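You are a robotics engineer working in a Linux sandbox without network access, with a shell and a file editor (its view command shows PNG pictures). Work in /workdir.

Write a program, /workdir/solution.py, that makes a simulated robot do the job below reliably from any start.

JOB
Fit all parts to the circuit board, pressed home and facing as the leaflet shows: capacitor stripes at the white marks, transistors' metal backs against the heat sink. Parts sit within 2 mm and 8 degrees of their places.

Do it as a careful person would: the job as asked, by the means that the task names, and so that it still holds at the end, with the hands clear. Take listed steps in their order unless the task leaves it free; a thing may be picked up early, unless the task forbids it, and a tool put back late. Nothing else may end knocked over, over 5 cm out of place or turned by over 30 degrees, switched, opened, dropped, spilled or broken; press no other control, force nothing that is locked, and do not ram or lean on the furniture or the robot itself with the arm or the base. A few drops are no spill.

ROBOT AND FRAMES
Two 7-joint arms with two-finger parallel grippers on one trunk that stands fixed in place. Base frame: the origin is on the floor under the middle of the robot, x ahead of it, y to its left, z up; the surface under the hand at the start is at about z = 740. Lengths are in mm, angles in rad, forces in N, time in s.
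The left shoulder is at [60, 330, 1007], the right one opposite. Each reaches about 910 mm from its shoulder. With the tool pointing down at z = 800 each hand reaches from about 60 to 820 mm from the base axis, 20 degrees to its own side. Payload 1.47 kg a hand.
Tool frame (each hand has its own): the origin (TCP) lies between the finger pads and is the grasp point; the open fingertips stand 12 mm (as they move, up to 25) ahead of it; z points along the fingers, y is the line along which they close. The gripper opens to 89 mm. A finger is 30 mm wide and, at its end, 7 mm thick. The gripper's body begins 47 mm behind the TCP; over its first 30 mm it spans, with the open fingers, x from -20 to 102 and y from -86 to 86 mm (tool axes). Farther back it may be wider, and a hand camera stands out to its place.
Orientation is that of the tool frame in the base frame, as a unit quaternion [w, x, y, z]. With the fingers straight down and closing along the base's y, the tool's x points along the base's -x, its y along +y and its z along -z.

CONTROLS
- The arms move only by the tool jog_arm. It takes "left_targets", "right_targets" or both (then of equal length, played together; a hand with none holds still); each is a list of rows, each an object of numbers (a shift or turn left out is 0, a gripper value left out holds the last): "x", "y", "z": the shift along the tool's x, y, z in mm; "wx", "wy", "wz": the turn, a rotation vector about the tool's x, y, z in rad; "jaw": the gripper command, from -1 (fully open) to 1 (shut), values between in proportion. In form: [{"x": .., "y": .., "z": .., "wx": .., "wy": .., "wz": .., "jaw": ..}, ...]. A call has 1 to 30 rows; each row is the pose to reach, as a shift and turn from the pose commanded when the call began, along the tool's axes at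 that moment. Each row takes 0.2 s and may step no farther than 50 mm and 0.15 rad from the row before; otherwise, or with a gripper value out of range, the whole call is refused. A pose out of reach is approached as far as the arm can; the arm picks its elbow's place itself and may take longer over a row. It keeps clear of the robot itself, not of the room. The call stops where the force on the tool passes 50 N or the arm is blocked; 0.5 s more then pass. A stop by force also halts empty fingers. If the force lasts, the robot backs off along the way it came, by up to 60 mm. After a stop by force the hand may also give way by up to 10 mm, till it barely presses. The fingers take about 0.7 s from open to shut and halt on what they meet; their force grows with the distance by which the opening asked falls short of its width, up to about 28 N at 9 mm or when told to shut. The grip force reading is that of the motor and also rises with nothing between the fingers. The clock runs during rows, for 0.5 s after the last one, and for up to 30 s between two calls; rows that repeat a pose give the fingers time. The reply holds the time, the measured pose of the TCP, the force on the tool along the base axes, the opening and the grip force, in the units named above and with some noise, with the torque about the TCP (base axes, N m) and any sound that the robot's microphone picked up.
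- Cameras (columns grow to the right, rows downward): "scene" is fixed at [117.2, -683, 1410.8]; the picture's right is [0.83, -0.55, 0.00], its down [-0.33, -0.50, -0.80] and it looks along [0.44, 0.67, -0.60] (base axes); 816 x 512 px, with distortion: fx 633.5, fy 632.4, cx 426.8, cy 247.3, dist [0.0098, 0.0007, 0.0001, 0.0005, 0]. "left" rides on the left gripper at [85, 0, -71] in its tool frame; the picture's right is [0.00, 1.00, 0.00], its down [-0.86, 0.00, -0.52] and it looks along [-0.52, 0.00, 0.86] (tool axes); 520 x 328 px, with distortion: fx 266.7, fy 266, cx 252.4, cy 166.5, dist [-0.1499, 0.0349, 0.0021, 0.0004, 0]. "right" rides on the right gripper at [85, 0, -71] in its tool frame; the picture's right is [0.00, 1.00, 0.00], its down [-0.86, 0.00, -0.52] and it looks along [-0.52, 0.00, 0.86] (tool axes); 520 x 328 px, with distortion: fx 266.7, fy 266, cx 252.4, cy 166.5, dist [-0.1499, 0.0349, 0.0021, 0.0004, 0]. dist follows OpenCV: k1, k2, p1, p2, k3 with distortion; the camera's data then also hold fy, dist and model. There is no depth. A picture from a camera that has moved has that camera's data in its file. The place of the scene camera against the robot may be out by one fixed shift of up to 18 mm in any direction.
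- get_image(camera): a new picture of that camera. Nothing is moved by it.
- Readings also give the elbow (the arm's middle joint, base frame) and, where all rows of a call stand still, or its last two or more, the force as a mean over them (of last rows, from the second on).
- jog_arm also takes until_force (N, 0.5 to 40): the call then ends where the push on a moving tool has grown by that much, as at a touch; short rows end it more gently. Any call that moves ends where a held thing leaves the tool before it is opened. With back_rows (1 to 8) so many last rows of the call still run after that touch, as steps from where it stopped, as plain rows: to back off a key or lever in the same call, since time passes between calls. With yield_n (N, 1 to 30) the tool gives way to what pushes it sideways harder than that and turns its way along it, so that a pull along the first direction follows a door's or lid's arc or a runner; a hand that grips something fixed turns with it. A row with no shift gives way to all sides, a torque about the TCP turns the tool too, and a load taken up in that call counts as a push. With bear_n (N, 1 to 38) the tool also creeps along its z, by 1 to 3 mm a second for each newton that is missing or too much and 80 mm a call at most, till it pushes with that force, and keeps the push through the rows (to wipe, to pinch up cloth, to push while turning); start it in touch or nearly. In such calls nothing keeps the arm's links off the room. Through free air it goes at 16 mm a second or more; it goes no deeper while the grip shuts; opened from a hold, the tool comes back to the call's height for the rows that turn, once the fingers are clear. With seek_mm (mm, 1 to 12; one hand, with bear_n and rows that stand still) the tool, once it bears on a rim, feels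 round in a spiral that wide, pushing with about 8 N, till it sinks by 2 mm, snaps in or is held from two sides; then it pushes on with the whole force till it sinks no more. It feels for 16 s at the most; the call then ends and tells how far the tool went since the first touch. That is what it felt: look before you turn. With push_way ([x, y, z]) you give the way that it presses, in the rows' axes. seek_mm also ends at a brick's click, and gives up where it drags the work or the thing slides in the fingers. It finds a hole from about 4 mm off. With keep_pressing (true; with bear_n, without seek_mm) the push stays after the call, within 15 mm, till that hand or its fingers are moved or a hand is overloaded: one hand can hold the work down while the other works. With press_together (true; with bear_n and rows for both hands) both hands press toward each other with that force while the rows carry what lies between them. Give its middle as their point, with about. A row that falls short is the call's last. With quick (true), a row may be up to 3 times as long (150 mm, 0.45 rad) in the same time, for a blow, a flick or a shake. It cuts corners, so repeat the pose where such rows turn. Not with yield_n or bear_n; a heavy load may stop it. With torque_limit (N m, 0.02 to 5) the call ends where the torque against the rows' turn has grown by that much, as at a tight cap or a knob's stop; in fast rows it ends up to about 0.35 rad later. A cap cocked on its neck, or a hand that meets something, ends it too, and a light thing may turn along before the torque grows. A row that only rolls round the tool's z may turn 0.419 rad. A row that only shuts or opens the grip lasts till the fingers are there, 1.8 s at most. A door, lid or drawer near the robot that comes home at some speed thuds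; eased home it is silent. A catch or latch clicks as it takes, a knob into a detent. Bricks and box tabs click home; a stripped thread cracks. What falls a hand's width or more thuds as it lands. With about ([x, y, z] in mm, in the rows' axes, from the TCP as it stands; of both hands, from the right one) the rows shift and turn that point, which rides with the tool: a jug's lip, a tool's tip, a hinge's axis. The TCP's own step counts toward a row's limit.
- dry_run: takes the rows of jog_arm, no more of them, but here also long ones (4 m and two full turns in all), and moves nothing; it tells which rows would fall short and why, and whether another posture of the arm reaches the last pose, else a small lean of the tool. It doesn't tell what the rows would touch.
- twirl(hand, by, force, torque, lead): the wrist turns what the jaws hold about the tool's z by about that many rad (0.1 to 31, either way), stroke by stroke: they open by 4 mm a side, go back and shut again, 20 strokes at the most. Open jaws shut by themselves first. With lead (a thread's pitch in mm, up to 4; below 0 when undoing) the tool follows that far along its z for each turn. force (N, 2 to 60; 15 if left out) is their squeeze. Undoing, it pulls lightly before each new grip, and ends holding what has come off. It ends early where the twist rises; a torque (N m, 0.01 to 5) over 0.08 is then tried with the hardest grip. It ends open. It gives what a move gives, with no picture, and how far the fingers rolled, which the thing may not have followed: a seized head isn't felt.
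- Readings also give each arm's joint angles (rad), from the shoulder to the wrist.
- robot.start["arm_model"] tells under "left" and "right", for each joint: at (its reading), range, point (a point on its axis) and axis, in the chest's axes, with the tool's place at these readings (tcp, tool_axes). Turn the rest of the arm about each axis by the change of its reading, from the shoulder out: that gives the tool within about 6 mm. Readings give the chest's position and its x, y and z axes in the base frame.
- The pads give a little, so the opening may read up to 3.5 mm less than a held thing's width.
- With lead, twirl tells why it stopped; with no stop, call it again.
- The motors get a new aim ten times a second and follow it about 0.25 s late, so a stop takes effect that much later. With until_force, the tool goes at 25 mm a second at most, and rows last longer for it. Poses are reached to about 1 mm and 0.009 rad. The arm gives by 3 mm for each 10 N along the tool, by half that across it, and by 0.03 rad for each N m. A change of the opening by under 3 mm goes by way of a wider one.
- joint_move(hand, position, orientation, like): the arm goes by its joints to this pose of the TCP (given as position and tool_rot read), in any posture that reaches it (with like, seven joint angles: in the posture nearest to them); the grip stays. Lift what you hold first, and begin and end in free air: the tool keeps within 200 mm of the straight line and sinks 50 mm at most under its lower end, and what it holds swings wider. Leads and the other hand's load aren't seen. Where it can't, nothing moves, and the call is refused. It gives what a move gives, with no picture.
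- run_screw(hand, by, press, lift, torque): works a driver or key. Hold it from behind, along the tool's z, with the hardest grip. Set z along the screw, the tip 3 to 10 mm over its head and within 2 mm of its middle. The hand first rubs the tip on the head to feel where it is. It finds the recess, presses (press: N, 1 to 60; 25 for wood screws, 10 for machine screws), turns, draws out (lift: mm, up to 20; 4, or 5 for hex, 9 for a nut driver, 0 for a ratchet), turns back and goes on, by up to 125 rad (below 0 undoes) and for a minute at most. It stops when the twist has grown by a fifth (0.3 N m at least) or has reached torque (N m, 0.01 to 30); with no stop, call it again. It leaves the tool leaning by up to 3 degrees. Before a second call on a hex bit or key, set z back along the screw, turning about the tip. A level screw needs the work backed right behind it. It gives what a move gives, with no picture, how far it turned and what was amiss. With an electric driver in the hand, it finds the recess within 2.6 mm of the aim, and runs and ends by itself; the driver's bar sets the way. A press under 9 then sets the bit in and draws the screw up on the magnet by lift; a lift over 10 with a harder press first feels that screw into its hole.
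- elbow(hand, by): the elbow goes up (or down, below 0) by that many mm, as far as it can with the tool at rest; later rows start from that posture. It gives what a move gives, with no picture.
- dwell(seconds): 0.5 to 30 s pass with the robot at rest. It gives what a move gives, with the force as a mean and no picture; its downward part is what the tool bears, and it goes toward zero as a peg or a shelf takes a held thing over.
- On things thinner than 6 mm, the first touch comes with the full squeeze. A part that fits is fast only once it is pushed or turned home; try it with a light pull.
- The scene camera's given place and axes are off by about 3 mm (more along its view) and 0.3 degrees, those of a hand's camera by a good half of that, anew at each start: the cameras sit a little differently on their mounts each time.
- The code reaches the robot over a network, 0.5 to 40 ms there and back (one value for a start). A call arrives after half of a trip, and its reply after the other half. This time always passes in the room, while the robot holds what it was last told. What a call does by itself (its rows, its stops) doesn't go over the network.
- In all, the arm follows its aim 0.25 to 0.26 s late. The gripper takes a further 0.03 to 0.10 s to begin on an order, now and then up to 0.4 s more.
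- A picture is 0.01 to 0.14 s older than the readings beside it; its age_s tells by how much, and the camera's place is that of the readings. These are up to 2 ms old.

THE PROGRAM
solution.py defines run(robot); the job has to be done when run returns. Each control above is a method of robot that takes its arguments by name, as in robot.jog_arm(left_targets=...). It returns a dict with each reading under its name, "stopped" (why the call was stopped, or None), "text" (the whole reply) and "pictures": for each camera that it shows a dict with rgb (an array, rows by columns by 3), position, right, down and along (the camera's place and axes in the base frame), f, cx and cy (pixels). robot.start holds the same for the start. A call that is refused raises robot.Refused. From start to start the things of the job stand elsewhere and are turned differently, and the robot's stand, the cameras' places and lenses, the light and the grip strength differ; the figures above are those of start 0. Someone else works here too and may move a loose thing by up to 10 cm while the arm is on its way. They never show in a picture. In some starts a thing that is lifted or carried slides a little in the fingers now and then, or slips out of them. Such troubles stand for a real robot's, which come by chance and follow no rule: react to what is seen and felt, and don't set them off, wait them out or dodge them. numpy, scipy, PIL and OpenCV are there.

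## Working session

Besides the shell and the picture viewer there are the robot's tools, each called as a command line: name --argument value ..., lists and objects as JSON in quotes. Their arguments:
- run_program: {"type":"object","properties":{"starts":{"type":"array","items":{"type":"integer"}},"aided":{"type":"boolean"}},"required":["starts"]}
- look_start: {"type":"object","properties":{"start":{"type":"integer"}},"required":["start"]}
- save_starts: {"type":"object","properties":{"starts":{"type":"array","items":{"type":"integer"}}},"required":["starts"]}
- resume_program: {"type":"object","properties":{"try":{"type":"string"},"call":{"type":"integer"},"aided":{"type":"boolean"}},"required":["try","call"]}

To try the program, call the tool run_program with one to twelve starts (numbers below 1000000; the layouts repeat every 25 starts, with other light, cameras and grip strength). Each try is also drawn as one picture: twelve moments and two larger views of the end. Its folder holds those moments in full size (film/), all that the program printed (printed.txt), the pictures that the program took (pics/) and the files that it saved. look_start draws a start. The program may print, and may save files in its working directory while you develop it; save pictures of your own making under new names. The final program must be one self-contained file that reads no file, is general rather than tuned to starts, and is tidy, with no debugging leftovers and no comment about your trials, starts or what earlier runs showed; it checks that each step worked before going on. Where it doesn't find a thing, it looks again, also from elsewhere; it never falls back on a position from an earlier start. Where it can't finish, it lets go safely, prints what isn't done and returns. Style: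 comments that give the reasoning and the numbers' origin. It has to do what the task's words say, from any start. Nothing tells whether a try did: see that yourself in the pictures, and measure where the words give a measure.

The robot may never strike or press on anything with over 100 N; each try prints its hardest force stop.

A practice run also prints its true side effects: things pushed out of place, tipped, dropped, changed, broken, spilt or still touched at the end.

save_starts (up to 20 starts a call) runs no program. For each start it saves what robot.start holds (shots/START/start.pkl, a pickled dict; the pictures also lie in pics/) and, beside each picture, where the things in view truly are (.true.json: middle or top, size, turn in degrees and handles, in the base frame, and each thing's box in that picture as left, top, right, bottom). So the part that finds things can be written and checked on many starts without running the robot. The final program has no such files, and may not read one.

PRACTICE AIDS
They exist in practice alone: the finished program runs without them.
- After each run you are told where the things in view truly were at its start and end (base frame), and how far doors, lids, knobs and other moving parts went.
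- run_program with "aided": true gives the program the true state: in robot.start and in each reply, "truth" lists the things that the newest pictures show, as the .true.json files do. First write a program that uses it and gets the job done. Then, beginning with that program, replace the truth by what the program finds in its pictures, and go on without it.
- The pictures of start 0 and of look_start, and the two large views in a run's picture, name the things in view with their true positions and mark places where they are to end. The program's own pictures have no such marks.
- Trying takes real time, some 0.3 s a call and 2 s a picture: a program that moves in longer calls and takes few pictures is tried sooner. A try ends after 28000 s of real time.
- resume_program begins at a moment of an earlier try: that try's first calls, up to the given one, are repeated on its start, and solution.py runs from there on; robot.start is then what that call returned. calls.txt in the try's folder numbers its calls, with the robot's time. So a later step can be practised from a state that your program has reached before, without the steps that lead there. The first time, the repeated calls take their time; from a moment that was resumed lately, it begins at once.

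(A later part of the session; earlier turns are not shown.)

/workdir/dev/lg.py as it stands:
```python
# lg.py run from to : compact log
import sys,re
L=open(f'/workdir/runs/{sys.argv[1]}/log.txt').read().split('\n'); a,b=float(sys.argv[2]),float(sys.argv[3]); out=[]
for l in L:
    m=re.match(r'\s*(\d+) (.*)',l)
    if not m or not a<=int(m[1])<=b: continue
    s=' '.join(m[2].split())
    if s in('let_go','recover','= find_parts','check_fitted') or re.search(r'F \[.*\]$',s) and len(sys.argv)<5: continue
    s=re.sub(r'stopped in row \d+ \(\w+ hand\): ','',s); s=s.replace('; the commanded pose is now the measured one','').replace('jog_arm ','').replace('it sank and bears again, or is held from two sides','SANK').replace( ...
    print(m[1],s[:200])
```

```bash
cd /workdir; python3 dev/lg.py 021_start5 1400 1700 all | head -120
```

```text
1412 fit_in_hand q1.44 c1.96[2.3 2.2 0.9 1.1] o0.50 lead541 d[-1.4 1 3.4] 4.1deg w29.6 y[0 -1 -0]
1412 inspect ERR[-2.1 -0.2 -1.9] yaw0 tilt1(117)
1412 hand_over from right w8.6 cost3.6 z[0 -0 -1] y[-1 -0 0] tip[0 0 14] at [-10 -257 62]
1427 close_on width 8.8 of 8.6 off [-0.3 0.3 0.4]
1434 inspect left
1451 fit_in_hand q1.65 c1.31[0.1 1.8 1.5 1.1] o0.58 lead427 d[-0 0.5 -0.5] 0.7deg w9.1 y[-1 0 -0]
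1451 inspect ERR[-0.1 -0.7 0.6] yaw0 tilt-0(39)
1451 press_home left lean1
1454 #846 joint_move left F [-1.5, -0.7, 0.2] w 8.8 [-50.4 -82.9 63.1]
1456 #847 left F [-0.8, 0.1, 0.3] w 8.8 [-49.6 -82.4 23.7]
1457 #848 left F [0.2, -0.5, -1.1] w 8.8 [-49.6 -83.7 22.6]
1458 #849 left F [-0.6, 1.0, 0.6] w 8.8 [-49.7 -83.5 19.4] FORCE
1475 #850 left F [-4.4, 0.4, 8.3] M [0.03, 0.17, -0.02] 12 seek w 9.2 [-50.2 -80.2 14.8]
1477 #851 left F [-2.2, -0.6, 10.9] M [0.0, 0.04, -0.05] 11 w 9.2 [-50.1 -80.3 13.4]
1479 #852 left F [-2.0, 0.1, 14.8] M [-0.05, 0.0, -0.04] 18 w 8.7 [-50.8 -80.5 11.7]
1482 #853 left F [-1.7, 0.1, 24.3] M [0.13, 0.05, -0.09] 25 w 8.7 [-51.5 -80.7 8.9]
1484 #854 left F [-0.4, -0.3, 29.2] M [-0.04, 0.01, -0.09] 32 w 8.7 [-51.8 -82.4 2.9]
1485 #855 left F [0.2, 0.2, 0.6] w 8.7 [-51.9 -82.3 3.1] FORCE
1486 #856 left F [0.2, 0.0, -0.1] w 8.7 [-51.9 -82.3 3.1] FORCE
1486 press_home True [-1.9 0.7 -7.4] 2.1deg
1490 press_on
1491 #859 joint_move left F [-0.3, -0.6, -0.1] w 16.4 [-53.7 -80 100.7]
1492 #860 left F [-0.1, -0.3, 0.9] w 0.1 [-54.5 -81 100.6]
1495 #861 left F [-1.2, 0.4, 4.5] w 0.1 [-54.2 -80.5 56.7]
1496 #862 left F [0.0, -0.3, 1.2] w 0.1 [-54.1 -80.6 56.9] FORCE
1497 #863 left F [-1.0, 1.9, 10.8] M [0.03, 0.04, 0.0] 11 w 0.1 [-53.8 -81 56.6]
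1499 #864 left F [-1.1, 0.5, 17.0] M [0.05, 0.02, 0.02] 18 w 0.1 [-54 -80.9 56.4]
1501 #865 left F [-0.4, 0.6, 24.0] M [0.1, -0.02, 0.0] 25 w 0.1 [-54.2 -81 56.3]
1502 #866 left F [-0.4, -0.2, 30.7] M [0.08, -0.02, -0.01] 32 w 0.1 [-54.5 -81 56 ]
1504 #867 left F [0.0, 0.6, -0.4] w 0.1 [-60.4 -75.2 81.2]
1504 look_at yellow fuse [-51 -81 14] z[-0.01 0.04 1 ]
1514 locate yellow fuse q1.44 c1.69[1.6 1.7 1.6] o0.50 lead301 d[0.2 -2 7.7] 179.3deg ERR[1.1 -0 0.9] yaw-0 tilt3(0)
1514 press_on
1519 #875 joint_move right F [0.2, 0.3, 0.5] w 88.9 [-54.5 -83 108.5]
1521 #876 right F [-0.1, -0.7, 0.0] w 0.0 [-54.4 -82.9 108.5]
1523 #877 right F [0.3, -0.6, -0.8] w 0.0 [-55 -83.3 61.9]
1525 #878 right F [-1.0, -0.4, 0.3] w 0.0 [-54.8 -83.3 56 ] FORCE
1527 #879 right F [-1.5, -0.6, 9.6] M [-0.07, -0.03, -0.03] 11 w 0.0 [-54.7 -83.1 55.7]
1528 #880 right F [-1.1, -0.3, 17.4] M [-0.07, 0.03, -0.04] 18 w 0.0 [-54.9 -83.2 55.5]
1530 #881 right F [-2.0, 0.0, 24.7] M [-0.09, 0.01, -0.03] 25 w 0.0 [-55 -83 55.3]
1532 #882 right F [-1.1, -1.5, 31.2] M [-0.11, -0.01, -0.01] 32 w 0.0 [-55.3 -82.9 55.1]
1533 #883 right F [0.1, -0.1, 0.6] w 0.0 [-62.1 -87.7 86.5]
1533 pick_up left w8.6 cost0.5 z[0 -0 -1] y[1 0 0] tip[0 -0 5] lean3
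1541 st True q1.10 c0.84[0.8] o0.48 lead0
1547 close_on width 8.7 of 8.6 off [-0.3 0.4 0.8]
1548 #891 left F [-2.1, 2.7, 0.3] w 8.7 [-51.5 -82.3 10.9] FORCE
1552 SETBACK it could not be lifted
1552 look_at yellow fuse [-51 -84 22] z[-0.06 -0.01 1 ]
1566 locate yellow fuse q1.45 c1.72[1.8 1.7 1.5] o0.51 lead315 d[-2.6 1.7 0.2] 4.3deg ERR[-0.2 0 0.4] yaw-1 tilt1(0)
1566 press_on
1571 #902 joint_move right F [0.1, -0.5, 0.0] w 88.8 [-55.9 -82.1 108.2]
1573 #903 right F [0.5, -0.3, 0.2] w 0.2 [-55.8 -82.1 108.3]
1575 #904 right F [0.3, -0.1, 0.5] w 0.2 [-57.6 -81.7 62.9]
1577 #905 right F [-0.2, 0.0, -0.4] w 0.2 [-55.2 -82.2 56 ] FORCE
1579 #906 right F [-2.5, -0.7, 11.7] M [-0.05, 0.04, 0.01] 11 w 0.2 [-54.8 -82.1 55.6]
1581 #907 right F [0.2, -1.3, 17.7] M [-0.04, 0.01, 0.0] 18 w 0.2 [-55.1 -82.1 55.5]
1582 #908 right F [-2.3, -1.4, 24.6] M [-0.09, 0.04, -0.02] 25 w 0.2 [-55.3 -82.2 55.3]
1584 #909 right F [-0.6, -0.4, 32.1] M [-0.06, 0.01, 0.02] 32 w 0.2 [-55.4 -82 55.2]
1586 #910 right F [-0.5, 0.1, 0.2] w 0.2 [-62.4 -87.6 86.6]
1586 pick_up left w29.0 cost2.1 z[0 0 -1] y[0 -1 0] tip[0 0 5] lean1
1593 st True q0.85 c1.20[1.2] o0.32 lead0
1599 close_on width 29.1 of 29.0 off [-0.1 1 -0.1]
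1600 #918 left F [0.5, 2.5, 0.0] w 29.1 [-52.7 -82.3 11.1] FORCE
1604 SETBACK it could not be lifted
1604 look_at yellow fuse [-53 -85 22] z[0.01 -0.01 1 ]
1618 locate yellow fuse q1.36 c1.69[1.7 1.8 1.4] o0.48 lead295 d[1.9 2.1 0.2] 3.8deg ERR[0.7 -0.5 0.5] yaw-0 tilt3(0)
1618 press_on
1624 #929 joint_move right F [0.4, -0.6, 0.1] w 88.9 [-54.8 -82.6 109 ]
1625 #930 right F [-0.4, 1.1, 0.3] w 0.0 [-54.8 -82.6 109 ]
1628 #931 right F [-0.2, 0.0, 0.2] w 0.0 [-54.5 -81.2 61.6]
1630 #932 right F [0.4, -0.5, 0.0] w 0.0 [-55 -82.3 56.2] FORCE
1631 #933 right F [-2.4, 0.0, 9.9] M [-0.04, 0.0, -0.02] 11 w 0.0 [-54.9 -82.2 55.7]
1633 #934 right F [-0.9, -1.1, 16.7] M [-0.1, 0.01, 0.02] 18 w 0.0 [-55.3 -82.4 55.5]
1635 #935 right F [-2.4, 0.1, 24.1] M [-0.13, -0.02, -0.01] 25 w 0.0 [-55.3 -82.4 55.4]
1637 #936 right F [-1.6, -0.6, 31.8] M [-0.07, -0.01, 0.04] 32 w 0.0 [-55.5 -82.2 55.3]
1638 #937 right F [-0.2, 0.0, 0.3] w 0.0 [-63.2 -85.8 87 ]
1638 pick_up left w8.6 cost3.5 z[0 -0 -1] y[1 0 0] tip[0 -0 5] lean3
1645 st True q1.10 c0.88[0.9] o0.47 lead0
1652 close_on width 9.0 of 8.6 off [-0.1 0.5 -0.3]
1653 #945 left F [-1.1, 1.1, 0.8] w 9.0 [-52.6 -81.6 11.7] FORCE
1657 SETBACK it could not be lifted
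1672 search yellow fuse 4 pictures 0.9
1672 found yellow fuse [-54 -81 21] ERR[-0.8 -0.3 -0.1] yaw0 tilt2(0)
1672 look_at yellow fuse [-54 -81 21] z[0.03 0.01 1 ]
1680 locate yellow fuse q1.41 c1.33[1.2 0.9 1.7] o0.49 lead213 d[0.2 -0.3 0.9] 179.8deg ERR[-0.3 -0.5 0.7] yaw0 tilt1(0)
1680 press_on
1681 #964 joint_move right F [-0.4, 0.1, 0.0] w 88.7 [-56.3 -81.5 109.2]
1683 #965 right F [-0.4, -0.3, -0.3] w 0.0 [-56.5 -81.2 109.3]
1685 #966 right F [-0.1, -0.1, 0.1] w 0.0 [-56.4 -82 63.2]
1687 #967 right F [-0.3, -0.6, 0.6] w 0.0 [-57 -81.4 56.3] FORCE
1689 #968 right F [-1.3, 0.9, 9.3] M [-0.02, 0.0, 0.0] 11 w 0.0 [-56.5 -81 55.8]
1691 #969 right F [-0.9, -0.6, 16.3] M [-0.04, 0.0, 0.03] 18 w 0.0 [-56.4 -80.8 55.4]
1692 #970 right F [-1.3, -1.1, 24.0] M [-0.06, 0.02, -0.01] 25 w 0.0 [-56.5 -80.8 55.3]
1694 #971 right F [-0.6, -0.8, 31.1] M [-0.08, 0.0, 0.06] 32 w 0.0 [-56.8 -80.7 55.2]
1695 #972 right F [-0.1, 0.2, -0.4] w 0.0 [-64.8 -85.3 86.8]
1695 pick_up left w8.6 cost0.5 z[0 -0 -1] y[-1 -0 0] tip[0 -0 5] lean1
```

```bash
cd /workdir; python3 dev/lg.py 021_start5 1695 2700 | cut -c1-170 | head -150
```

```text
1695 pick_up left w8.6 cost0.5 z[0 -0 -1] y[-1 -0 0] tip[0 -0 5] lean1
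1703 st True q1.18 c0.88[0.9] o0.50 lead0
1709 close_on width 8.9 of 8.6 off [0.8 -0.1 1.5]
1710 #980 left F [-3.2, 2.2, 0.5] w 8.9 [-54.7 -80.4 12 ] FORCE
1714 SETBACK it could not be lifted
1714 look_at yellow fuse [-54 -81 23] z[-0.03 -0 1 ]
1726 locate yellow fuse q1.71 c2.00[1.4 2.3 1.8] o0.60 lead382 d[-1.4 0.9 -1 ] 2.4deg ERR[-0.3 -0.2 0.2] yaw0 tilt1(0)
1726 pick_up left w29.0 cost0.6 z[0 0 -1] y[0 1 0] tip[0 0 5] lean1
1734 st True q1.10 c1.07[1.1] o0.44 lead0
1740 close_on width 29.2 of 29.0 off [-0.9 0.6 0.2]
1741 #998 left F [0.2, 2.4, 0.2] w 29.2 [-55.7 -80 11.1] FORCE
1745 SETBACK it could not be lifted
1745 look_at yellow fuse [-56 -81 22] z[0.01 -0 1 ]
1755 locate yellow fuse q1.35 c1.76[2.1 2 1.1] o0.47 lead242 d[0.3 0.8 0.7] 1.4deg ERR[-0.3 -0.6 1 ] yaw-1 tilt1(0)
1755 pick_up left w8.6 cost3.5 z[0 -0 -1] y[1 0 0] tip[0 -0 5] lean1
1763 st True q1.58 c1.27[1.3] o0.56 lead0
1769 close_on width 8.8 of 8.6 off [-0.7 -0 0.6]
1770 #1015 left F [-0.5, 0.0, -0.2] w 8.8 [-55.9 -80.3 11.9] FORCE
1774 SETBACK it could not be lifted
1774 look_at yellow fuse [-56 -80 23] z[0.01 -0.02 1 ]
1787 locate yellow fuse q1.35 c1.89[1.7 2 1.8] o0.47 lead280 d[0.8 0.5 -0.3] 5.2deg ERR[1.2 0 0.8] yaw-0 tilt4(0)
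1787 pick_up left w29.0 cost3.7 z[0 0 -1] y[0 1 0] tip[0 0 5] lean4
1794 st True q1.11 c1.20[1.2] o0.41 lead0
1800 close_on width 29.0 of 29.0 off [-0.8 0.7 0.8]
1801 #1032 left F [-0.6, 0.7, 0.4] w 29.0 [-55 -79.6 11.8] FORCE
1805 SETBACK it could not be lifted
1820 search yellow fuse 4 pictures 0.9
1820 found yellow fuse [-57 -79 22] ERR[-0.5 -0.3 0.5] yaw1 tilt0(0)
1820 look_at yellow fuse [-57 -79 22] z[0 -0 1]
1828 locate yellow fuse q1.41 c1.32[1.1 1.5 1.2] o0.49 lead238 d[0.2 -0.3 0.6] 1.8deg ERR[-0.2 -0.6 1.1] yaw0 tilt2(0)
1828 pick_up left w8.6 cost0.5 z[0 -0 -1] y[1 0 0] tip[0 -0 5] lean2
1836 st True q1.29 c1.32[1.3] o0.45 lead0
1841 close_on width 8.8 of 8.6 off [0.4 -0.1 0.7]
1842 #1057 left F [-2.0, 1.9, 0.2] w 8.8 [-56.9 -79 12.3] FORCE
1846 SETBACK it could not be lifted
1846 look_at yellow fuse [-56 -80 23] z[-0.03 -0.01 1 ]
1861 locate yellow fuse q1.47 c1.65[1.6 1.3 2.3] o0.52 lead98 d[-1.5 1.1 -0.3] 1.5deg ERR[-0.6 0.1 1.5] yaw-0 tilt-1(1)
1861 pick_up left w29.0 cost0.6 z[0 0 -1] y[0 1 0] tip[0 0 5] lean0
1869 st True q1.03 c0.77[0.8] o0.47 lead0
1874 close_on width 29.4 of 29.0 off [-1.8 0.6 -0.5]
1875 #1074 left F [-2.7, 1.7, -0.1] w 29.4 [-58.7 -78 12.6] FORCE
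1879 SETBACK it could not be lifted
1879 look_at yellow fuse [-58 -80 23] z[0 -0 1]
1892 locate yellow fuse q1.41 c1.64[1.4 1.2 2.4] o0.49 lead210 d[-0.5 0.9 0.1] 1.6deg ERR[0.4 -0.6 1.7] yaw-0 tilt0(1)
1892 pick_up left w8.6 cost3.5 z[0 -0 -1] y[-1 -0 0] tip[0 -0 5] lean1
1899 st True q1.49 c1.80[1.8] o0.52 lead0
1905 close_on width 8.9 of 8.6 off [0.5 0.1 -1.5]
1906 #1091 left F [-1.1, 1.6, 0.1] w 8.9 [-58.8 -78.3 12.8] FORCE
1910 SETBACK it could not be lifted
1910 look_at yellow fuse [-58 -79 23] z[-0.02 0 1 ]
1922 locate yellow fuse q1.40 c1.66[1.2 2.2 1.5] o0.49 lead255 d[-0.8 0.7 0.3] 1.2deg ERR[0.3 -0 1 ] yaw-0 tilt1(1)
1922 pick_up left w29.0 cost3.6 z[0 0 -1] y[0 1 0] tip[0 0 5] lean2
1930 st True q0.69 c0.63[0.6] o0.38 lead0
1936 close_on width 29.3 of 29.0 off [-0.2 0.6 -0.3]
1937 #1109 left F [1.5, 1.0, 0.1] w 29.3 [-58 -78.5 12.8] FORCE
1941 SETBACK it could not be lifted
1941 fill ######## orange fuse1 cpu 61 real 1200 call 1111
1941 look_at orange fuse [-142 -351 -15] z[0.5 -0.86 0.04]
1954 locate orange fuse q1.62 c1.68[-0.2 2.6 2.6] o0.57 lead713 d[0.2 0.4 0.5] 1.7deg ERR[0.3 0.2 0.5] yaw-0 tilt-1(87)
1954 pick_up right w29.0 cost5.5 z[-1 0 -0.3] y[0 1 0] tip[3.1 0 -9.1] lean11
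1960 st True q1.80 c2.69[2.7] o0.63 lead0
1965 close_on width 29.2 of 29.0 off [-0.6 0.4 -0.1]
1968 inspect right
1982 fit_in_hand q1.45 c2.06[2.4 0.6 0.7 2.6] o0.51 lead570 d[-0.6 1.3 0.4] 4.0deg w29.5 y[-0.01 1 -0 ]
1982 inspect ERR[-0.3 -2.1 -0.1] yaw-1 tilt2(56)
1982 hand_over from right w8.6 cost3.6 z[0 -0 -1] y[-1 -0 0] tip[0 0 14] at [40 -259 65]
1995 close_on width 8.7 of 8.6 off [-1 -0.1 -0.4]
2002 inspect left
2017 fit_in_hand q1.44 c1.84[0.9 2.1 1.7 2.1] o0.50 lead413 d[0.1 0.6 -3.1] 0.5deg w9.0 y[-1 -0 -0]
2017 inspect ERR[-1 -0.2 0.1] yaw0 tilt0(43)
2017 press_home left lean0
2024 #1163 left F [0.3, 0.6, 1.0] w 8.7 [-49.8 -43.7 19.3] FORCE
2028 #1164 left F [-0.1, 1.2, 1.6] M [-0.02, -0.02, 0.03] 12 seek w 8.7 [-46.7 -45.1 10.2] SANK
2038 #1169 left F [0.1, 0.9, 1.5] w 8.7 [-45.3 -47.3 1.6] FORCE
2043 board_movement [-3.5 2.5] -2.25deg m6.1 v0.23 press_home [([542.0, -36.0], -92.0)]
2043 press_home False [5.7 -4.1 51.2] 1.8deg
2043 inspect left
2060 fit_in_hand q1.60 c1.92[2.3 1.9 1.8 1.4] o0.56 lead379 d[0.4 -0.8 -7.5] 1.5deg w9.0 y[-1 -0 0]
2060 inspect ERR[-0.7 0.7 0.2] yaw0 tilt0(39)
2060 press_home left lean1
2071 #1190 left F [-0.3, -0.3, 0.2] w 8.7 [-49.3 -44.4 19.9] FORCE
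2074 #1191 left F [0.5, 0.7, 0.9] M [0.02, 0.0, 0.0] 12 seek w 8.7 [-47.7 -45.4 10.7] SANK
2084 #1196 left F [0.2, 0.4, 2.2] w 8.7 [-43.6 -48.3 8.4] FORCE
2089 board_movement [-3 2.5] -2.25deg m5.6 v0.23 press_home [([542.0, -36.0], -92.0)]
2089 press_home False [6.2 -3.8 52.5] 1.6deg
2089 inspect left
2106 fit_in_hand q1.66 c1.84[2.1 1.7 1.8 1.5] o0.58 lead410 d[-0.4 0.5 -0.6] 0.5deg w9.0 y[-1 -0 -0]
2106 inspect ERR[-0.2 0.2 0 ] yaw-0 tilt-0(36)
2106 press_home left lean1
2116 #1216 left F [-0.8, -0.1, 0.5] w 8.7 [-49.5 -44.9 19.5] FORCE
2121 #1217 left F [0.7, -0.2, 1.4] M [-0.02, 0.03, 0.02] 12 seek w 8.7 [-47.6 -45.8 10.4] SANK
2131 #1222 left F [0.3, 0.2, 1.4] w 8.7 [-44.9 -46.9 9 ] FORCE
2136 board_movement [-3.5 2.5] -2.25deg m6.1 v0.23 press_home [([542.0, -36.0], -92.0)]
2136 press_home False [5 -4 52.1] 1.8deg
2136 inspect left
2151 fit_in_hand q1.55 c1.99[2.3 1.9 1.8 1.7] o0.54 lead391 d[-0.7 -0.4 2.2] 1.8deg w9.0 y[-1 0 -0]
2151 inspect ERR[-0.1 1.1 -0.4] yaw0 tilt-0(39)
2151 press_home left lean3
2162 #1243 left F [0.1, -0.2, 0.3] w 8.7 [-49.3 -44.3 19.3] FORCE
2164 #1244 left F [-0.2, 0.1, 1.5] M [0.0, 0.0, -0.03] 12 seek w 8.7 [-47.8 -45.6 10.5] SANK
2174 #1249 left F [-0.1, 1.0, 2.4] w 8.7 [-44.6 -47.4 7.3] FORCE
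2179 board_movement [-3 2.5] -2.25deg m5.6 v0.23 press_home [([542.0, -36.0], -92.0)]
2179 press_home False [5.5 -2.3 53.1] 2.1deg
2179 inspect left
2193 fit_in_hand q1.71 c1.77[2.2 1.7 1.6 1.4] o0.60 lead419 d[-0.2 0.2 -1.5] 0.7deg w9.0 y[-1 -0 -0]
2193 inspect ERR[-0.8 -0 0.5] yaw0 tilt0(43)
2193 lay_down
2202 #1267 left F [0.3, 0.0, 0.0] w 8.7 [58.1 197.2 6 ] FORCE
2206 look_at orange fuse [58 197 16] z[0 -0 1]
2215 locate orange fuse q1.67 c2.45[2.5 2.1 2.6] o0.58 lead851 d[-16.5 -8.5 -19.3] 87.4deg ERR[-0.4 -0.6 -0.1] yaw0 tilt0(87)
2215 pick_up left w29.0 cost7.6 z[-0.5 0 -0.9] y[0 -1 -0] tip[11.9 0 10.2] lean57
2219 st True q1.56 c2.73[2.7] o0.55 lead0
2224 close_on width 29.4 of 29.0 off [0.4 -0.6 0.9]
2228 inspect left
2247 fit_in_hand q1.45 c1.83[0 2.6 2.5 2.3] o0.51 lead1014 d[1.3 -0.9 0.8] 1.2deg w29.7 y[-0 -1 0]
2247 inspect ERR[-1.4 0.5 2.2] yaw1 tilt3(70)
2247 press_home left lean28
2258 #1301 left F [0.2, 0.9, -0.5] w 29.4 [-50.4 -43.6 19.3] FORCE
2264 #1302 left F [0.9, 0.2, 2.1] M [0.01, -0.02, -0.03] 12 seek w 29.4 [-50.8 -42.9 10.9] SANK
2272 #1306 DROP [array([-59., -80., 10]), array([-55., -40., 10])] [0.2, 89.0] the force on the tool passed i
2272 SETBACK it slipped out of the fingers
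2286 search orange fuse 4 pictures 0.9
2286 found orange fuse [-34 -22 8] ERR[2.1 -0.1 3.5] yaw1 tilt-14(87)
2286 look_at orange fuse [-34 -22 8] z[-0.96 -0.03 0.29]
2294 locate orange fuse q1.77 c2.25[2.5 1.7 2.2] o0.62 lead462 d[-1.6 0 -4.5] 174.1deg ERR[0.6 -0.1 0.4] yaw-1 tilt4(87)
2294 SETBACK no hand can get at it
2294 look_at orange fuse [-36 -22 3] z[-1 -0.03 -0.02]
2308 locate orange fuse q1.19 c2.08[1.9 1.8 2.5] o0.42 lead241 d[0.5 -0.3 1.2] 10.3deg ERR[1.1 -0.3 0.9] yaw1 tilt-6(87)
2308 SETBACK no hand can get at it
2308 look_at orange fuse [-35 -23 5] z[-0.99 -0.05 0.15]
2320 locate orange fuse q1.62 c1.63[2.5 2.1 0.7] o0.57 lead381 d[-0.2 0.1 -1.1] 8.4deg ERR[1 -0.4 0.3] yaw-0 tilt2(87)
2320 pick_up left w30.0 cost20.9 z[0.9 0 0.3] y[-0 1 0] tip[-6.3 -0 17.8] lean20
2329 st True q0.65 c-0.03[-0] o0.51 lead0
2334 close_on width 28.9 of 30.0 off [0.4 -0.6 0 ]
2338 inspect left
2353 fit_in_hand q1.69 c2.04[1.1 2.4 2.6 2.3] o0.59 lead803 d[-1.2 -0.7 -0.1] 1.3deg w29.2 y[0 1 -0]
2353 inspect ERR[0.2 -0 0.8] yaw1 tilt1(142)
2353 hand_over from left w29.0 cost4.6 z[0.3 0 -1 ] y[0 -1 0] tip[15 0 13.8] at [-10 259 90]
2368 close_on width 29.4 of 29.0 off [-0.5 0.3 -0.6]
2375 inspect right
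2388 fit_in_hand q1.62 c2.16[1.1 2.4 2.3 2.4] o0.57 lead1110 d[1.2 0.3 -1.7] 1.1deg w29.7 y[-0.01 -1 0.01]
2388 inspect ERR[-2.3 -2 0.9] yaw-1 tilt-0(31)
2388 press_home right lean14
2396 #1377 right F [0.0, 0.3, 0.1] w 29.4 [-49.7 -44.1 20.2] FORCE
2421 #1383 right F [0.0, -0.4, 2.0] w 28.9 [-41.2 -39.1 -8.4] FORCE
2427 board_movement [-3.5 2.5] -2.00deg m5.8 v0.23 press_home [([542.0, -36.0], -92.0)]
2427 press_home False [9.3 5.4 51.6] 2.9deg
2427 inspect right
2443 fit_in_hand q1.73 c1.60[0.7 2 2.2 1.5] o0.61 lead828 d[3.4 0.2 -17 ] 9.1deg w29.2 y[0 -1 -0]
2443 inspect ERR[-1.3 -1.5 0.7] yaw-0 tilt1(32)
```

```bash
cd /workdir; python3 dev/lg.py 021_start47 1250 1440 all | cut -c1-170| head -90; cat src/m1*.py; grep -n -i -A14 "fuse" src/m2*.py | head -80
```

```text
1255 close_on width 29.6 of 29.0 off [-0.6 0.1 0.2]
1258 inspect left
1276 fit_in_hand q1.26 c1.81[1.5 2.3 2.4 0.8] o0.44 lead657 d[0.2 -0.5 -0.3] 2.5deg w29.9 y[0 1 -0]
1276 inspect ERR[0.6 -0.6 0.3] yaw-0 tilt-0(129)
1276 hand_over from left w8.6 cost3.5 z[0 -0 -1] y[1 0 0] tip[0 0 12] at [-7 204 91]
1290 close_on width 8.9 of 8.6 off [0.6 0.8 0.2]
1296 inspect right
1311 fit_in_hand q1.36 c1.51[0.3 1.6 2 1.5] o0.47 lead203 d[-0.8 1.1 -2 ] 1.2deg w9.2 y[1 -0 0]
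1311 inspect ERR[-2.8 -1.2 0.3] yaw1 tilt-1(44)
1311 press_home right lean1
1313 #763 joint_move right F [-0.2, 0.2, 0.0] w 8.9 [-14.9 -173.5 76.8]
1315 #764 joint_move right F [0.7, 0.8, -0.4] w 8.9 [-41.4 -220.2 105.6]
1317 #765 joint_move right F [0.7, -0.2, -0.2] w 8.9 [-50.4 -82.5 62.1]
1319 #766 right F [0.4, 0.4, -0.7] w 8.9 [-49.4 -83.3 24.9]
1320 #767 right F [-1.0, -0.3, 0.1] w 8.9 [-50.2 -83.1 22.4]
1321 #768 right F [-0.6, -0.4, 0.0] w 8.9 [-49.7 -82.7 20.7] FORCE
1338 #769 right F [-9.4, -13.0, 10.8] M [-0.51, 0.22, 0.19] 12 seek w 9.4 [-48.7 -81.8 12.5]
1340 #770 right F [-0.9, -2.7, 9.4] M [-0.13, 0.03, 0.14] 11 w 8.7 [-49.2 -81.6 11.2]
1343 #771 right F [-0.6, -1.2, 17.7] M [0.0, 0.11, 0.17] 18 w 8.7 [-48.9 -81.4 10.5]
1345 #772 right F [-0.4, -0.3, 24.5] M [-0.09, 0.03, 0.13] 25 w 8.7 [-48.6 -81.3 10.4]
1347 #773 right F [2.4, 0.4, 30.5] M [-0.05, -0.03, 0.12] 32 w 9.1 [-48.5 -81.4 10.3]
1349 #774 right F [0.2, -0.2, 1.1] w 8.9 [-48.6 -81.6 10.4] FORCE
1350 #775 right F [-0.1, 0.8, -0.1] w 8.9 [-48.8 -81.7 10.6] FORCE
1350 press_home True [1.2 1.3 0.1] 3.4deg
1354 press_on
1358 #778 joint_move right F [-0.7, -0.7, 0.3] w 16.4 [-53.1 -82 108.3]
1359 #779 right F [0.5, 0.2, -0.4] w 0.0 [-52.8 -82.1 107.3]
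1362 #780 right F [0.5, -0.4, 0.4] w 0.0 [-52.8 -82.6 62 ]
1364 #781 right F [0.9, -0.4, 1.2] w 0.0 [-52.3 -80.8 55.7] FORCE
1366 #782 right F [-1.0, 0.3, 10.7] M [-0.05, 0.03, -0.02] 11 w 0.0 [-52.1 -80.9 55.3]
1367 #783 right F [-1.7, -0.4, 17.2] M [-0.13, 0.04, -0.01] 18 w 0.0 [-52.5 -81 55.4]
1369 #784 right F [-1.1, -1.2, 24.3] M [-0.11, 0.03, 0.01] 25 w 0.0 [-52.8 -80.8 55.3]
1371 #785 right F [-0.1, 1.2, 31.1] M [0.01, -0.08, -0.02] 32 w 0.0 [-52.9 -80.7 54.9]
1372 #786 right F [-0.9, -0.5, 0.0] w 0.0 [-59 -84.9 80 ]
1372 look_at yellow fuse [-49 -82 21] z[-0.05 -0.03 1 ]
1380 locate yellow fuse q1.39 c1.60[1.9 1.6 1 ] o0.49 lead291 d[0.7 -0.1 -0.1] 2.6deg ERR[-0.5 -0.1 0.6] yaw-1 tilt1(0)
1380 press_on
1384 #794 joint_move right F [0.2, -0.2, 0.6] w 88.7 [-51.9 -81.9 108.1]
1386 #795 right F [-0.3, 0.1, 0.3] w 0.1 [-51.8 -82.1 107.8]
1388 #796 right F [0.5, 0.0, 0.1] w 0.1 [-52 -81.6 62.7]
1390 #797 right F [0.2, 0.2, 0.3] w 0.1 [-51.1 -82 55.6] FORCE
1392 #798 right F [-2.1, -1.6, 11.3] M [-0.08, 0.05, -0.01] 11 w 0.1 [-50.9 -82.3 55.3]
1394 #799 right F [-2.2, -2.1, 16.7] M [-0.06, 0.06, -0.02] 18 w 0.1 [-51 -82.2 55.1]
1396 #800 right F [-0.8, -0.8, 24.2] M [-0.03, 0.01, 0.07] 25 w 0.1 [-51.2 -81.8 55.3]
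1397 #801 right F [-1.5, -1.2, 31.5] M [-0.12, 0.02, 0.05] 32 w 0.1 [-51.3 -81.8 55.2]
1399 #802 right F [-0.2, -0.1, -0.1] w 0.1 [-58.9 -85.2 79.2]
1399 pick_up left w8.6 cost0.5 z[0 -0 -1] y[1 0 0] tip[0 -0 5] lean1
1407 st True q1.41 c0.94[0.9] o0.57 lead0
1412 close_on width 9.2 of 8.6 off [0.8 0.9 -0.4]
1413 #810 left F [-3.5, 2.0, 0.0] w 9.2 [-51 -81.2 10.9] FORCE
1418 SETBACK it could not be lifted
1418 look_at yellow fuse [-49 -83 21] z[-0.01 0 1 ]
1430 locate yellow fuse q1.42 c1.43[1.3 1.4 1.4] o0.50 lead296 d[-1 1.9 -0.2] 179.7deg ERR[0.1 -0.8 -0.2] yaw0 tilt4(0)
1430 press_on
1436 #821 joint_move right F [1.3, 0.0, 0.0] w 88.9 [-53.5 -80.6 108.7]
1437 #822 right F [0.6, -0.7, -0.5] w 0.0 [-53.5 -80.6 107.6]
1440 #823 right F [0.1, 0.1, -0.8] w 0.0 [-53.9 -80.3 62 ]


# ---------------------------------------------------------------- the bench

(UNKNOWN, WOOD, MAT, FOAM, PCB, STEEL, BLACK, METAL, WHITE, BLUE, GREEN, RED, YELLOW, ORANGE,
 COPPER, GOLD, FINS, PRINT, PIN, FINGER, GILT) = range(21)

TABLE_HEIGHT = 740.0  # in the base frame, from the task
TABLE, MAT_TOP, FOAM_TOP = -30.0, -19.0, -7.0  # heights against the board's top face
FOAM_PADS = [np.array([-10.0, y, FOAM_TOP]) for y in (248, -248)]

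BENCH = np.array([
    box((-235, 600), (-900, 900), (-90, TABLE), WOOD),
    box((-205, 135), (-360, 360), (-40, MAT_TOP - 0.5), WOOD),  # the tray under the mat
    box((-195, 125), (-350, 350), (-40, MAT_TOP), MAT),
    box((-115, 95), (153, 343), (-40, FOAM_TOP), FOAM),
    box((-115, 95), (-343, -153), (-40, FOAM_TOP), FOAM),
    box((-80, 80), (-124, 124), (-40, -0.1), STEEL),  # the fixture
    box((-65, 65), (-105, 105), (-40, 0), PCB),
    *(box(x, (s * 102, s * 121), (-40, 5), STEEL) for x in ((-33, -23), (21, 31)) for s in (1, -1)),  # its clamps
    box((-18, 14), (-98, -66), (-5, 10.5), STEEL),  # the relay's socket
    box((-55.5, -44.5), (-18, 22), (-5, 8.5), WHITE),  # the card's slot
    box((-56.5, -43.5), (-60.5, -27.5), (-5, 10.5), ORANGE),  # the fuse holders
    box((-56.5, -43.5), (-99.5, -66.5), (-5, 10.5), YELLOW)])

ROOM = np.array([
    box((-1500, 600), (625, 700), (-90, 900)), box((430, 600), (-900, 700), (-90, 900)),  # walls
    box((-1500, -440), (575, 700), (200, 900)),  # the hooks of the pegboard beside the left elbow
    box((-350, 600), (-1500, -760), (-90, 280))])  # the things on the next bench

LOOSE_LAYER = box((-235, 300), (-560, 560), (TABLE, 22))[None]  # where a part may be that has not been seen

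# The solder rings (x, y, outer radius): heat sink, transistors, capacitors, choke, terminals.
RINGS = np.array([(52, y, 3.0) for y in (64, -64)]
                 + [(38.35, y + d, 2.1) for y in (54, 18, -18, -54) for d in (5.45, 0, -5.45)]
                 + [(-2, y + d, 2.2) for y in (80, 40, 0) for d in (5, -5)]
                 + [(-2, -40 + d, 2.3) for d in (8, -8)]
                 + [(-52, y + d, 2.3) for y in (84, 48) for d in (6.5, -6.5)])
RING_POINTS = RINGS * [1, 1, 0]

# The leaflet is a sheet 420 wide that leans back by 30 degrees from its foot.
LEAFLET_LEAN = turn(rad(30) * Y)
LEAFLET = np.concatenate([placed(pose(LEAFLET_LEAN), box((0, 5), (-210, 210), (0, 310), WHITE)[None]),
                          box((0, 190), (-210, 210), (0, 2), WHITE)[None]])


def height_map():
    """The bench's height at each whole mm, from -500 to 500 both ways."""
    heights = np.full((1001, 1001), TABLE, np.float32)
    for b in BENCH[1:]:
        (i0, j0), (i1, j1) = (np.int32(500 + b[:2, 3] + s * b[3, :2]) for s in (-1, 1))
        heights[i0:i1, j0:j1] = np.maximum(heights[i0:i1, j0:j1], b[2, 3] + b[3, 2])
    return cv2.erode(heights, np.ones((5, 5), np.uint8))  # steps are known to 2 mm only


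HEIGHTS = height_map()
RIMS = cv2.dilate(HEIGHTS, np.ones((19, 19), np.uint8))  # the highest within 7 mm


def support(points, heights=HEIGHTS):
    """The height of the bench under these points."""
    at = np.clip(points[..., :2] + 500, 0, 1000).astype(int)
    return heights[at[..., 0], at[..., 1]]
201:def fuse(name, stuff, y):
202-    body = (-4.3, 4.3), (-14.5, 14.5), (0, 21)
203-    prisms = ([block((-3.6, 3.6), (-14.5, 14.5), (0, 18), stuff), block((-4.4, 4.4), (-14.5, 14.5), (18, 21), stuff)]
204-              + pins((-8.25, 8.25), 9, 0.8, 8))
205-    return Kind(name, prisms, [box(*body), box((-0.5, 0.5), (-12.3, 12.3), (-9, 0))],
206-                [hold(0, *body), hold(1, *body), hold(2, (-0.5, 0.5), (-12, 12), (-9, 21), 4)],
207-                [(-50, y, 10.5)], CUBE_TURNS[CUBE_TURNS[:, 0, 0] > 0.5], either_way=True)
208-
209-
210-def logic_card():
211-    sheet = (-0.8, 0.8), (-18, 18), (0, 26)
212-    header, chip = ((-2.5, 2.5), (-17, 17), (0, 3)), ((-3.3, -0.5), (-7, 7), (8.3, 22.3))
213-    tabs = [block((-0.8, 0.8), y, (-7, 0), GOLD) for y in ((-15, -6.2), (-1.1, 15))]
214-    pads = [block((-1.1, -0.5), about(y, 4.4), about(z, 2.4), GILT, False) for y in (-12.7, 12.7) for z in (8.2, 13, 17.8, 22.6)]
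215-    return Kind("logic card", [block(*sheet, RED), block(*header, BLACK), block(*chip, BLACK)] + tabs + pads,
--
223:            fuse("yellow fuse", YELLOW, -83), fuse("orange fuse", ORANGE, -44), logic_card()]
224-
225-
226-class Part:
227-    """One part, where it was last seen."""
228-
229-    def __init__(self, kind, T):
230-        self.kind, self.pose = kind, T
231-        self.home = None  # its place on the board, once it is fitted
232-        self.lead = 0.0  # how sure it is which way it faces
233-        self.failed_grasps, self.setbacks = [], 0
234-
235-    @property
236-    def fitted(self):
237-        return self.home is not None
```

```bash
cd /workdir; cat dev/pr.py; python3 dev/lg.py 021_start5 2443 3700 | cut -c1-150 | grep -v "^.... \(st\|fit_in\|inspect\)" | tail -60
```

```text
# pr.py TRY [kinds]: compact press logs
import sys,re,glob
for f in sorted(glob.glob(f'/workdir/runs/{sys.argv[1]}_*/log.txt')):
    print('==',f.split('/')[3]); now=''; cur=None
    for l in open(f):
        s=' '.join(l.split()); m=re.search(r'#### ([a-z ]+\d)',s)
        if m: now=m[1][:5]+m[1][-1]
        if len(sys.argv)>2 and not any(now.startswith(k) for k in sys.argv[2:]): continue
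        if re.match(r'\d+ press_home',s): cur=f"{s.split()[0]} {now} {s.split()[2][0]}{s.split()[3][4:]}:"; t=int(s.split()[0]); continue
        if cur is None: continue
        m=re.search(r'jog_arm \w+ F \[(.*?)\](?: M \[(.*?)\] (\S+) (seek)?)? ?w \S+ \[(.*?)\](.*)',s)
        if m:
            z=m[5].split()[-1]; F=[round(float(x)) for x in m[1].split(',')]
            if m[3]: cur+=f" {m[4] or 'b'}{m[3]}({int(s.split()[0])-t}s {F[0]},{F[1]},{F[2]})@{z}"
            elif 'FORCE' in m[6] or 'snap' in m[6]: cur+=f" F@{z}"
            cur+='SNAP'*('snap' in m[6])+'sank'*('sank' in m[6])+(' "'+m[6][-90:]+'"' if m[3] and m[6].strip() and 'sank' not in m[6] and 'snap' not in m[6] else '')
            t=int(s.split()[0])
        m=re.search(r'TRUE \[(.*?)\] yaw(\S+) tilt(\S+)',s)
        if m: cur+=f"[{m[1].split()[-1]}t{m[3]}]"
        if '= press_home' in s: print(cur,s.split('press_home ')[1].replace('. ',' ')); cur=None
2913 #1662 left F [-3.2, 2.6, -0.1] w 8.8 [-55.9 -81.3 11.3] FORCE
2917 SETBACK it could not be lifted
2917 look_at yellow fuse [-54 -82 22] z[0.03 -0.02 1 ]
2933 locate yellow fuse q1.84 c1.94[2.5 1.7 0.9] o0.64 lead364 d[-2.4 0.6 -0.4] 179.8deg ERR[5.6 -4.6 1 ] yaw2 tilt3(0)
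2933 pick_up right w8.6 cost5.4 z[0 0.5 -0.9] y[1 0 0] tip[0 -0.2 10.8] lean31
2943 close_on width 9.2 of 8.6 off [1 -0.5 0.5]
2944 #1679 right F [-1.0, 1.1, 0.2] w 9.2 [-57.9 -81.7 11.2] FORCE
2949 SETBACK it could not be lifted
2959 search yellow fuse 4 pictures 0.9
2959 found yellow fuse [-56 -82 22] ERR[6.4 -4.7 0.1] yaw2 tilt2(0)
2959 look_at yellow fuse [-56 -82 22] z[0.03 -0.02 1 ]
2966 locate yellow fuse q1.45 c1.42[1.3 1.5 1.3] o0.51 lead166 d[0 -0.1 0.7] 3.6deg ERR[6.7 -4.8 0.8] yaw2 tilt2(0)
2966 pick_up left w8.6 cost0.5 z[0 -0 -1] y[-1 -0 0] tip[0 -0 5] lean2
2978 close_on width 8.7 of 8.6 off [-0.2 0.3 -1.2]
2980 #1704 left F [-0.8, -0.3, -0.9] w 8.7 [-55.9 -81.7 11.7] FORCE
2984 SETBACK it could not be lifted
2984 look_at yellow fuse [-56 -82 22] z[-0.03 -0.01 1 ]
2997 locate yellow fuse q1.50 c1.69[2.5 1.4 0.9] o0.53 lead228 d[-0.1 -0.3 -0.1] 1.5deg ERR[6.8 -5.2 0.8] yaw2 tilt1(0)
2997 pick_up left w8.6 cost3.5 z[0 -0 -1] y[1 0 0] tip[0 -0 5] lean1
3009 close_on width 8.8 of 8.6 off [1.2 -0.2 0.1]
3010 #1721 left F [-1.2, 0.7, 0.4] w 8.8 [-57 -81.7 11.8] FORCE
3014 SETBACK it could not be lifted
3014 look_at yellow fuse [-56 -82 23] z[-0.01 -0.01 1 ]
3027 locate yellow fuse q1.40 c1.28[1.5 1.4 0.9] o0.49 lead116 d[-0.9 0.5 -0.3] 179.6deg ERR[6.4 -4.5 0.9] yaw2 tilt2(1)
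3027 pick_up left w29.0 cost3.0 z[0.3 0 -1 ] y[0 1 0] tip[-14.7 0 5.8] lean17
3040 close_on width 29.2 of 29.0 off [-0 1 -1.2]
3041 #1738 left F [0.9, 1.6, -0.1] w 29.2 [-55.7 -81.9 11.5] FORCE
3045 SETBACK it could not be lifted
3045 look_at yellow fuse [-57 -84 24] z[-0.04 -0.03 1 ]
3058 locate yellow fuse q1.36 c1.68[1.5 2.2 1.3] o0.48 lead132 d[0.3 1.2 -0.8] 179.5deg ERR[6.9 -5.4 1.3] yaw1 tilt1(1)
3058 pick_up right w8.6 cost5.4 z[0 -0.5 -0.9] y[-1 -0 0] tip[0 0.2 10.8] lean31
3068 close_on width 9.1 of 8.6 off [-0 -0.6 0.7]
3068 #1754 right F [-2.3, 0.4, 0.1] w 9.1 [-57 -81.4 12.3] FORCE
3072 SETBACK it could not be lifted
3083 search yellow fuse 4 pictures 0.9
3083 found yellow fuse [-57 -82 23] ERR[5.9 -4.8 1.1] yaw2 tilt1(1)
3083 look_at yellow fuse [-57 -82 23] z[-0.02 -0.02 1 ]
3091 locate yellow fuse q1.55 c1.59[2.1 1.8 1.2] o0.54 lead167 d[0.1 -0 0.5] 179.9deg ERR[6.1 -4.9 1.6] yaw2 tilt1(1)
3091 pick_up left w8.6 cost0.5 z[0 -0 -1] y[-1 -0 0] tip[0 -0 5] lean2
3102 close_on width 8.9 of 8.6 off [0.4 -0.1 -0.6]
3103 #1779 left F [-1.2, 0.7, 0.0] w 8.9 [-56.5 -81.9 12.4] FORCE
3107 SETBACK it could not be lifted
3107 look_at yellow fuse [-57 -82 23] z[-0.03 -0.01 1 ]
3120 locate yellow fuse q1.58 c1.57[1.8 1.2 2.1] o0.55 lead149 d[-0.5 0.2 -0.3] 179.8deg ERR[5.9 -4.9 1.7] yaw2 tilt0(1)
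3120 pick_up left w29.0 cost3.0 z[-0.3 0 -1 ] y[0 -1 -0] tip[14.7 0 5.8] lean15
3133 close_on width 29.2 of 29.0 off [0.3 0.8 0.6]
3134 #1796 left F [0.4, 1.9, -0.5] w 29.2 [-57.7 -81.4 12.2] FORCE
3138 SETBACK it could not be lifted
3138 look_at yellow fuse [-58 -84 24] z[0 -0.02 1 ]
3150 locate yellow fuse q1.49 c2.12[2.7 2.3 1 ] o0.52 lead265 d[-0.2 1.9 -1.2] 3.7deg ERR[5.1 -5.7 0.1] yaw3 tilt3(1)
3150 pick_up left w8.6 cost3.5 z[0 -0 -1] y[-1 -0 0] tip[0 -0 5] lean4
3163 close_on width 9.0 of 8.6 off [-0.4 0.4 -0.1]
3164 #1813 left F [-1.7, 3.4, 0.2] w 9.0 [-61 -80.4 12.2] FORCE
3168 SETBACK it could not be lifted
3168 look_at yellow fuse [-59 -81 23] z[0.07 -0.02 1 ]
3182 locate yellow fuse q1.32 c1.69[2.4 1.4 1 ] o0.46 lead129 d[-0.5 0 0.5] 5.1deg ERR[6.7 -5.7 1.3] yaw2 tilt1(2)
3182 pick_up left w29.0 cost4.1 z[0.3 0 -1 ] y[0 -1 0] tip[13.7 0 18.6] lean15
3194 close_on width 29.4 of 29.0 off [-1.3 1.2 -0.3]
3196 #1830 left F [-2.4, 3.9, 1.9] w 29.4 [-61.2 -79.4 13.7] FORCE
3200 SETBACK it could not be lifted
```

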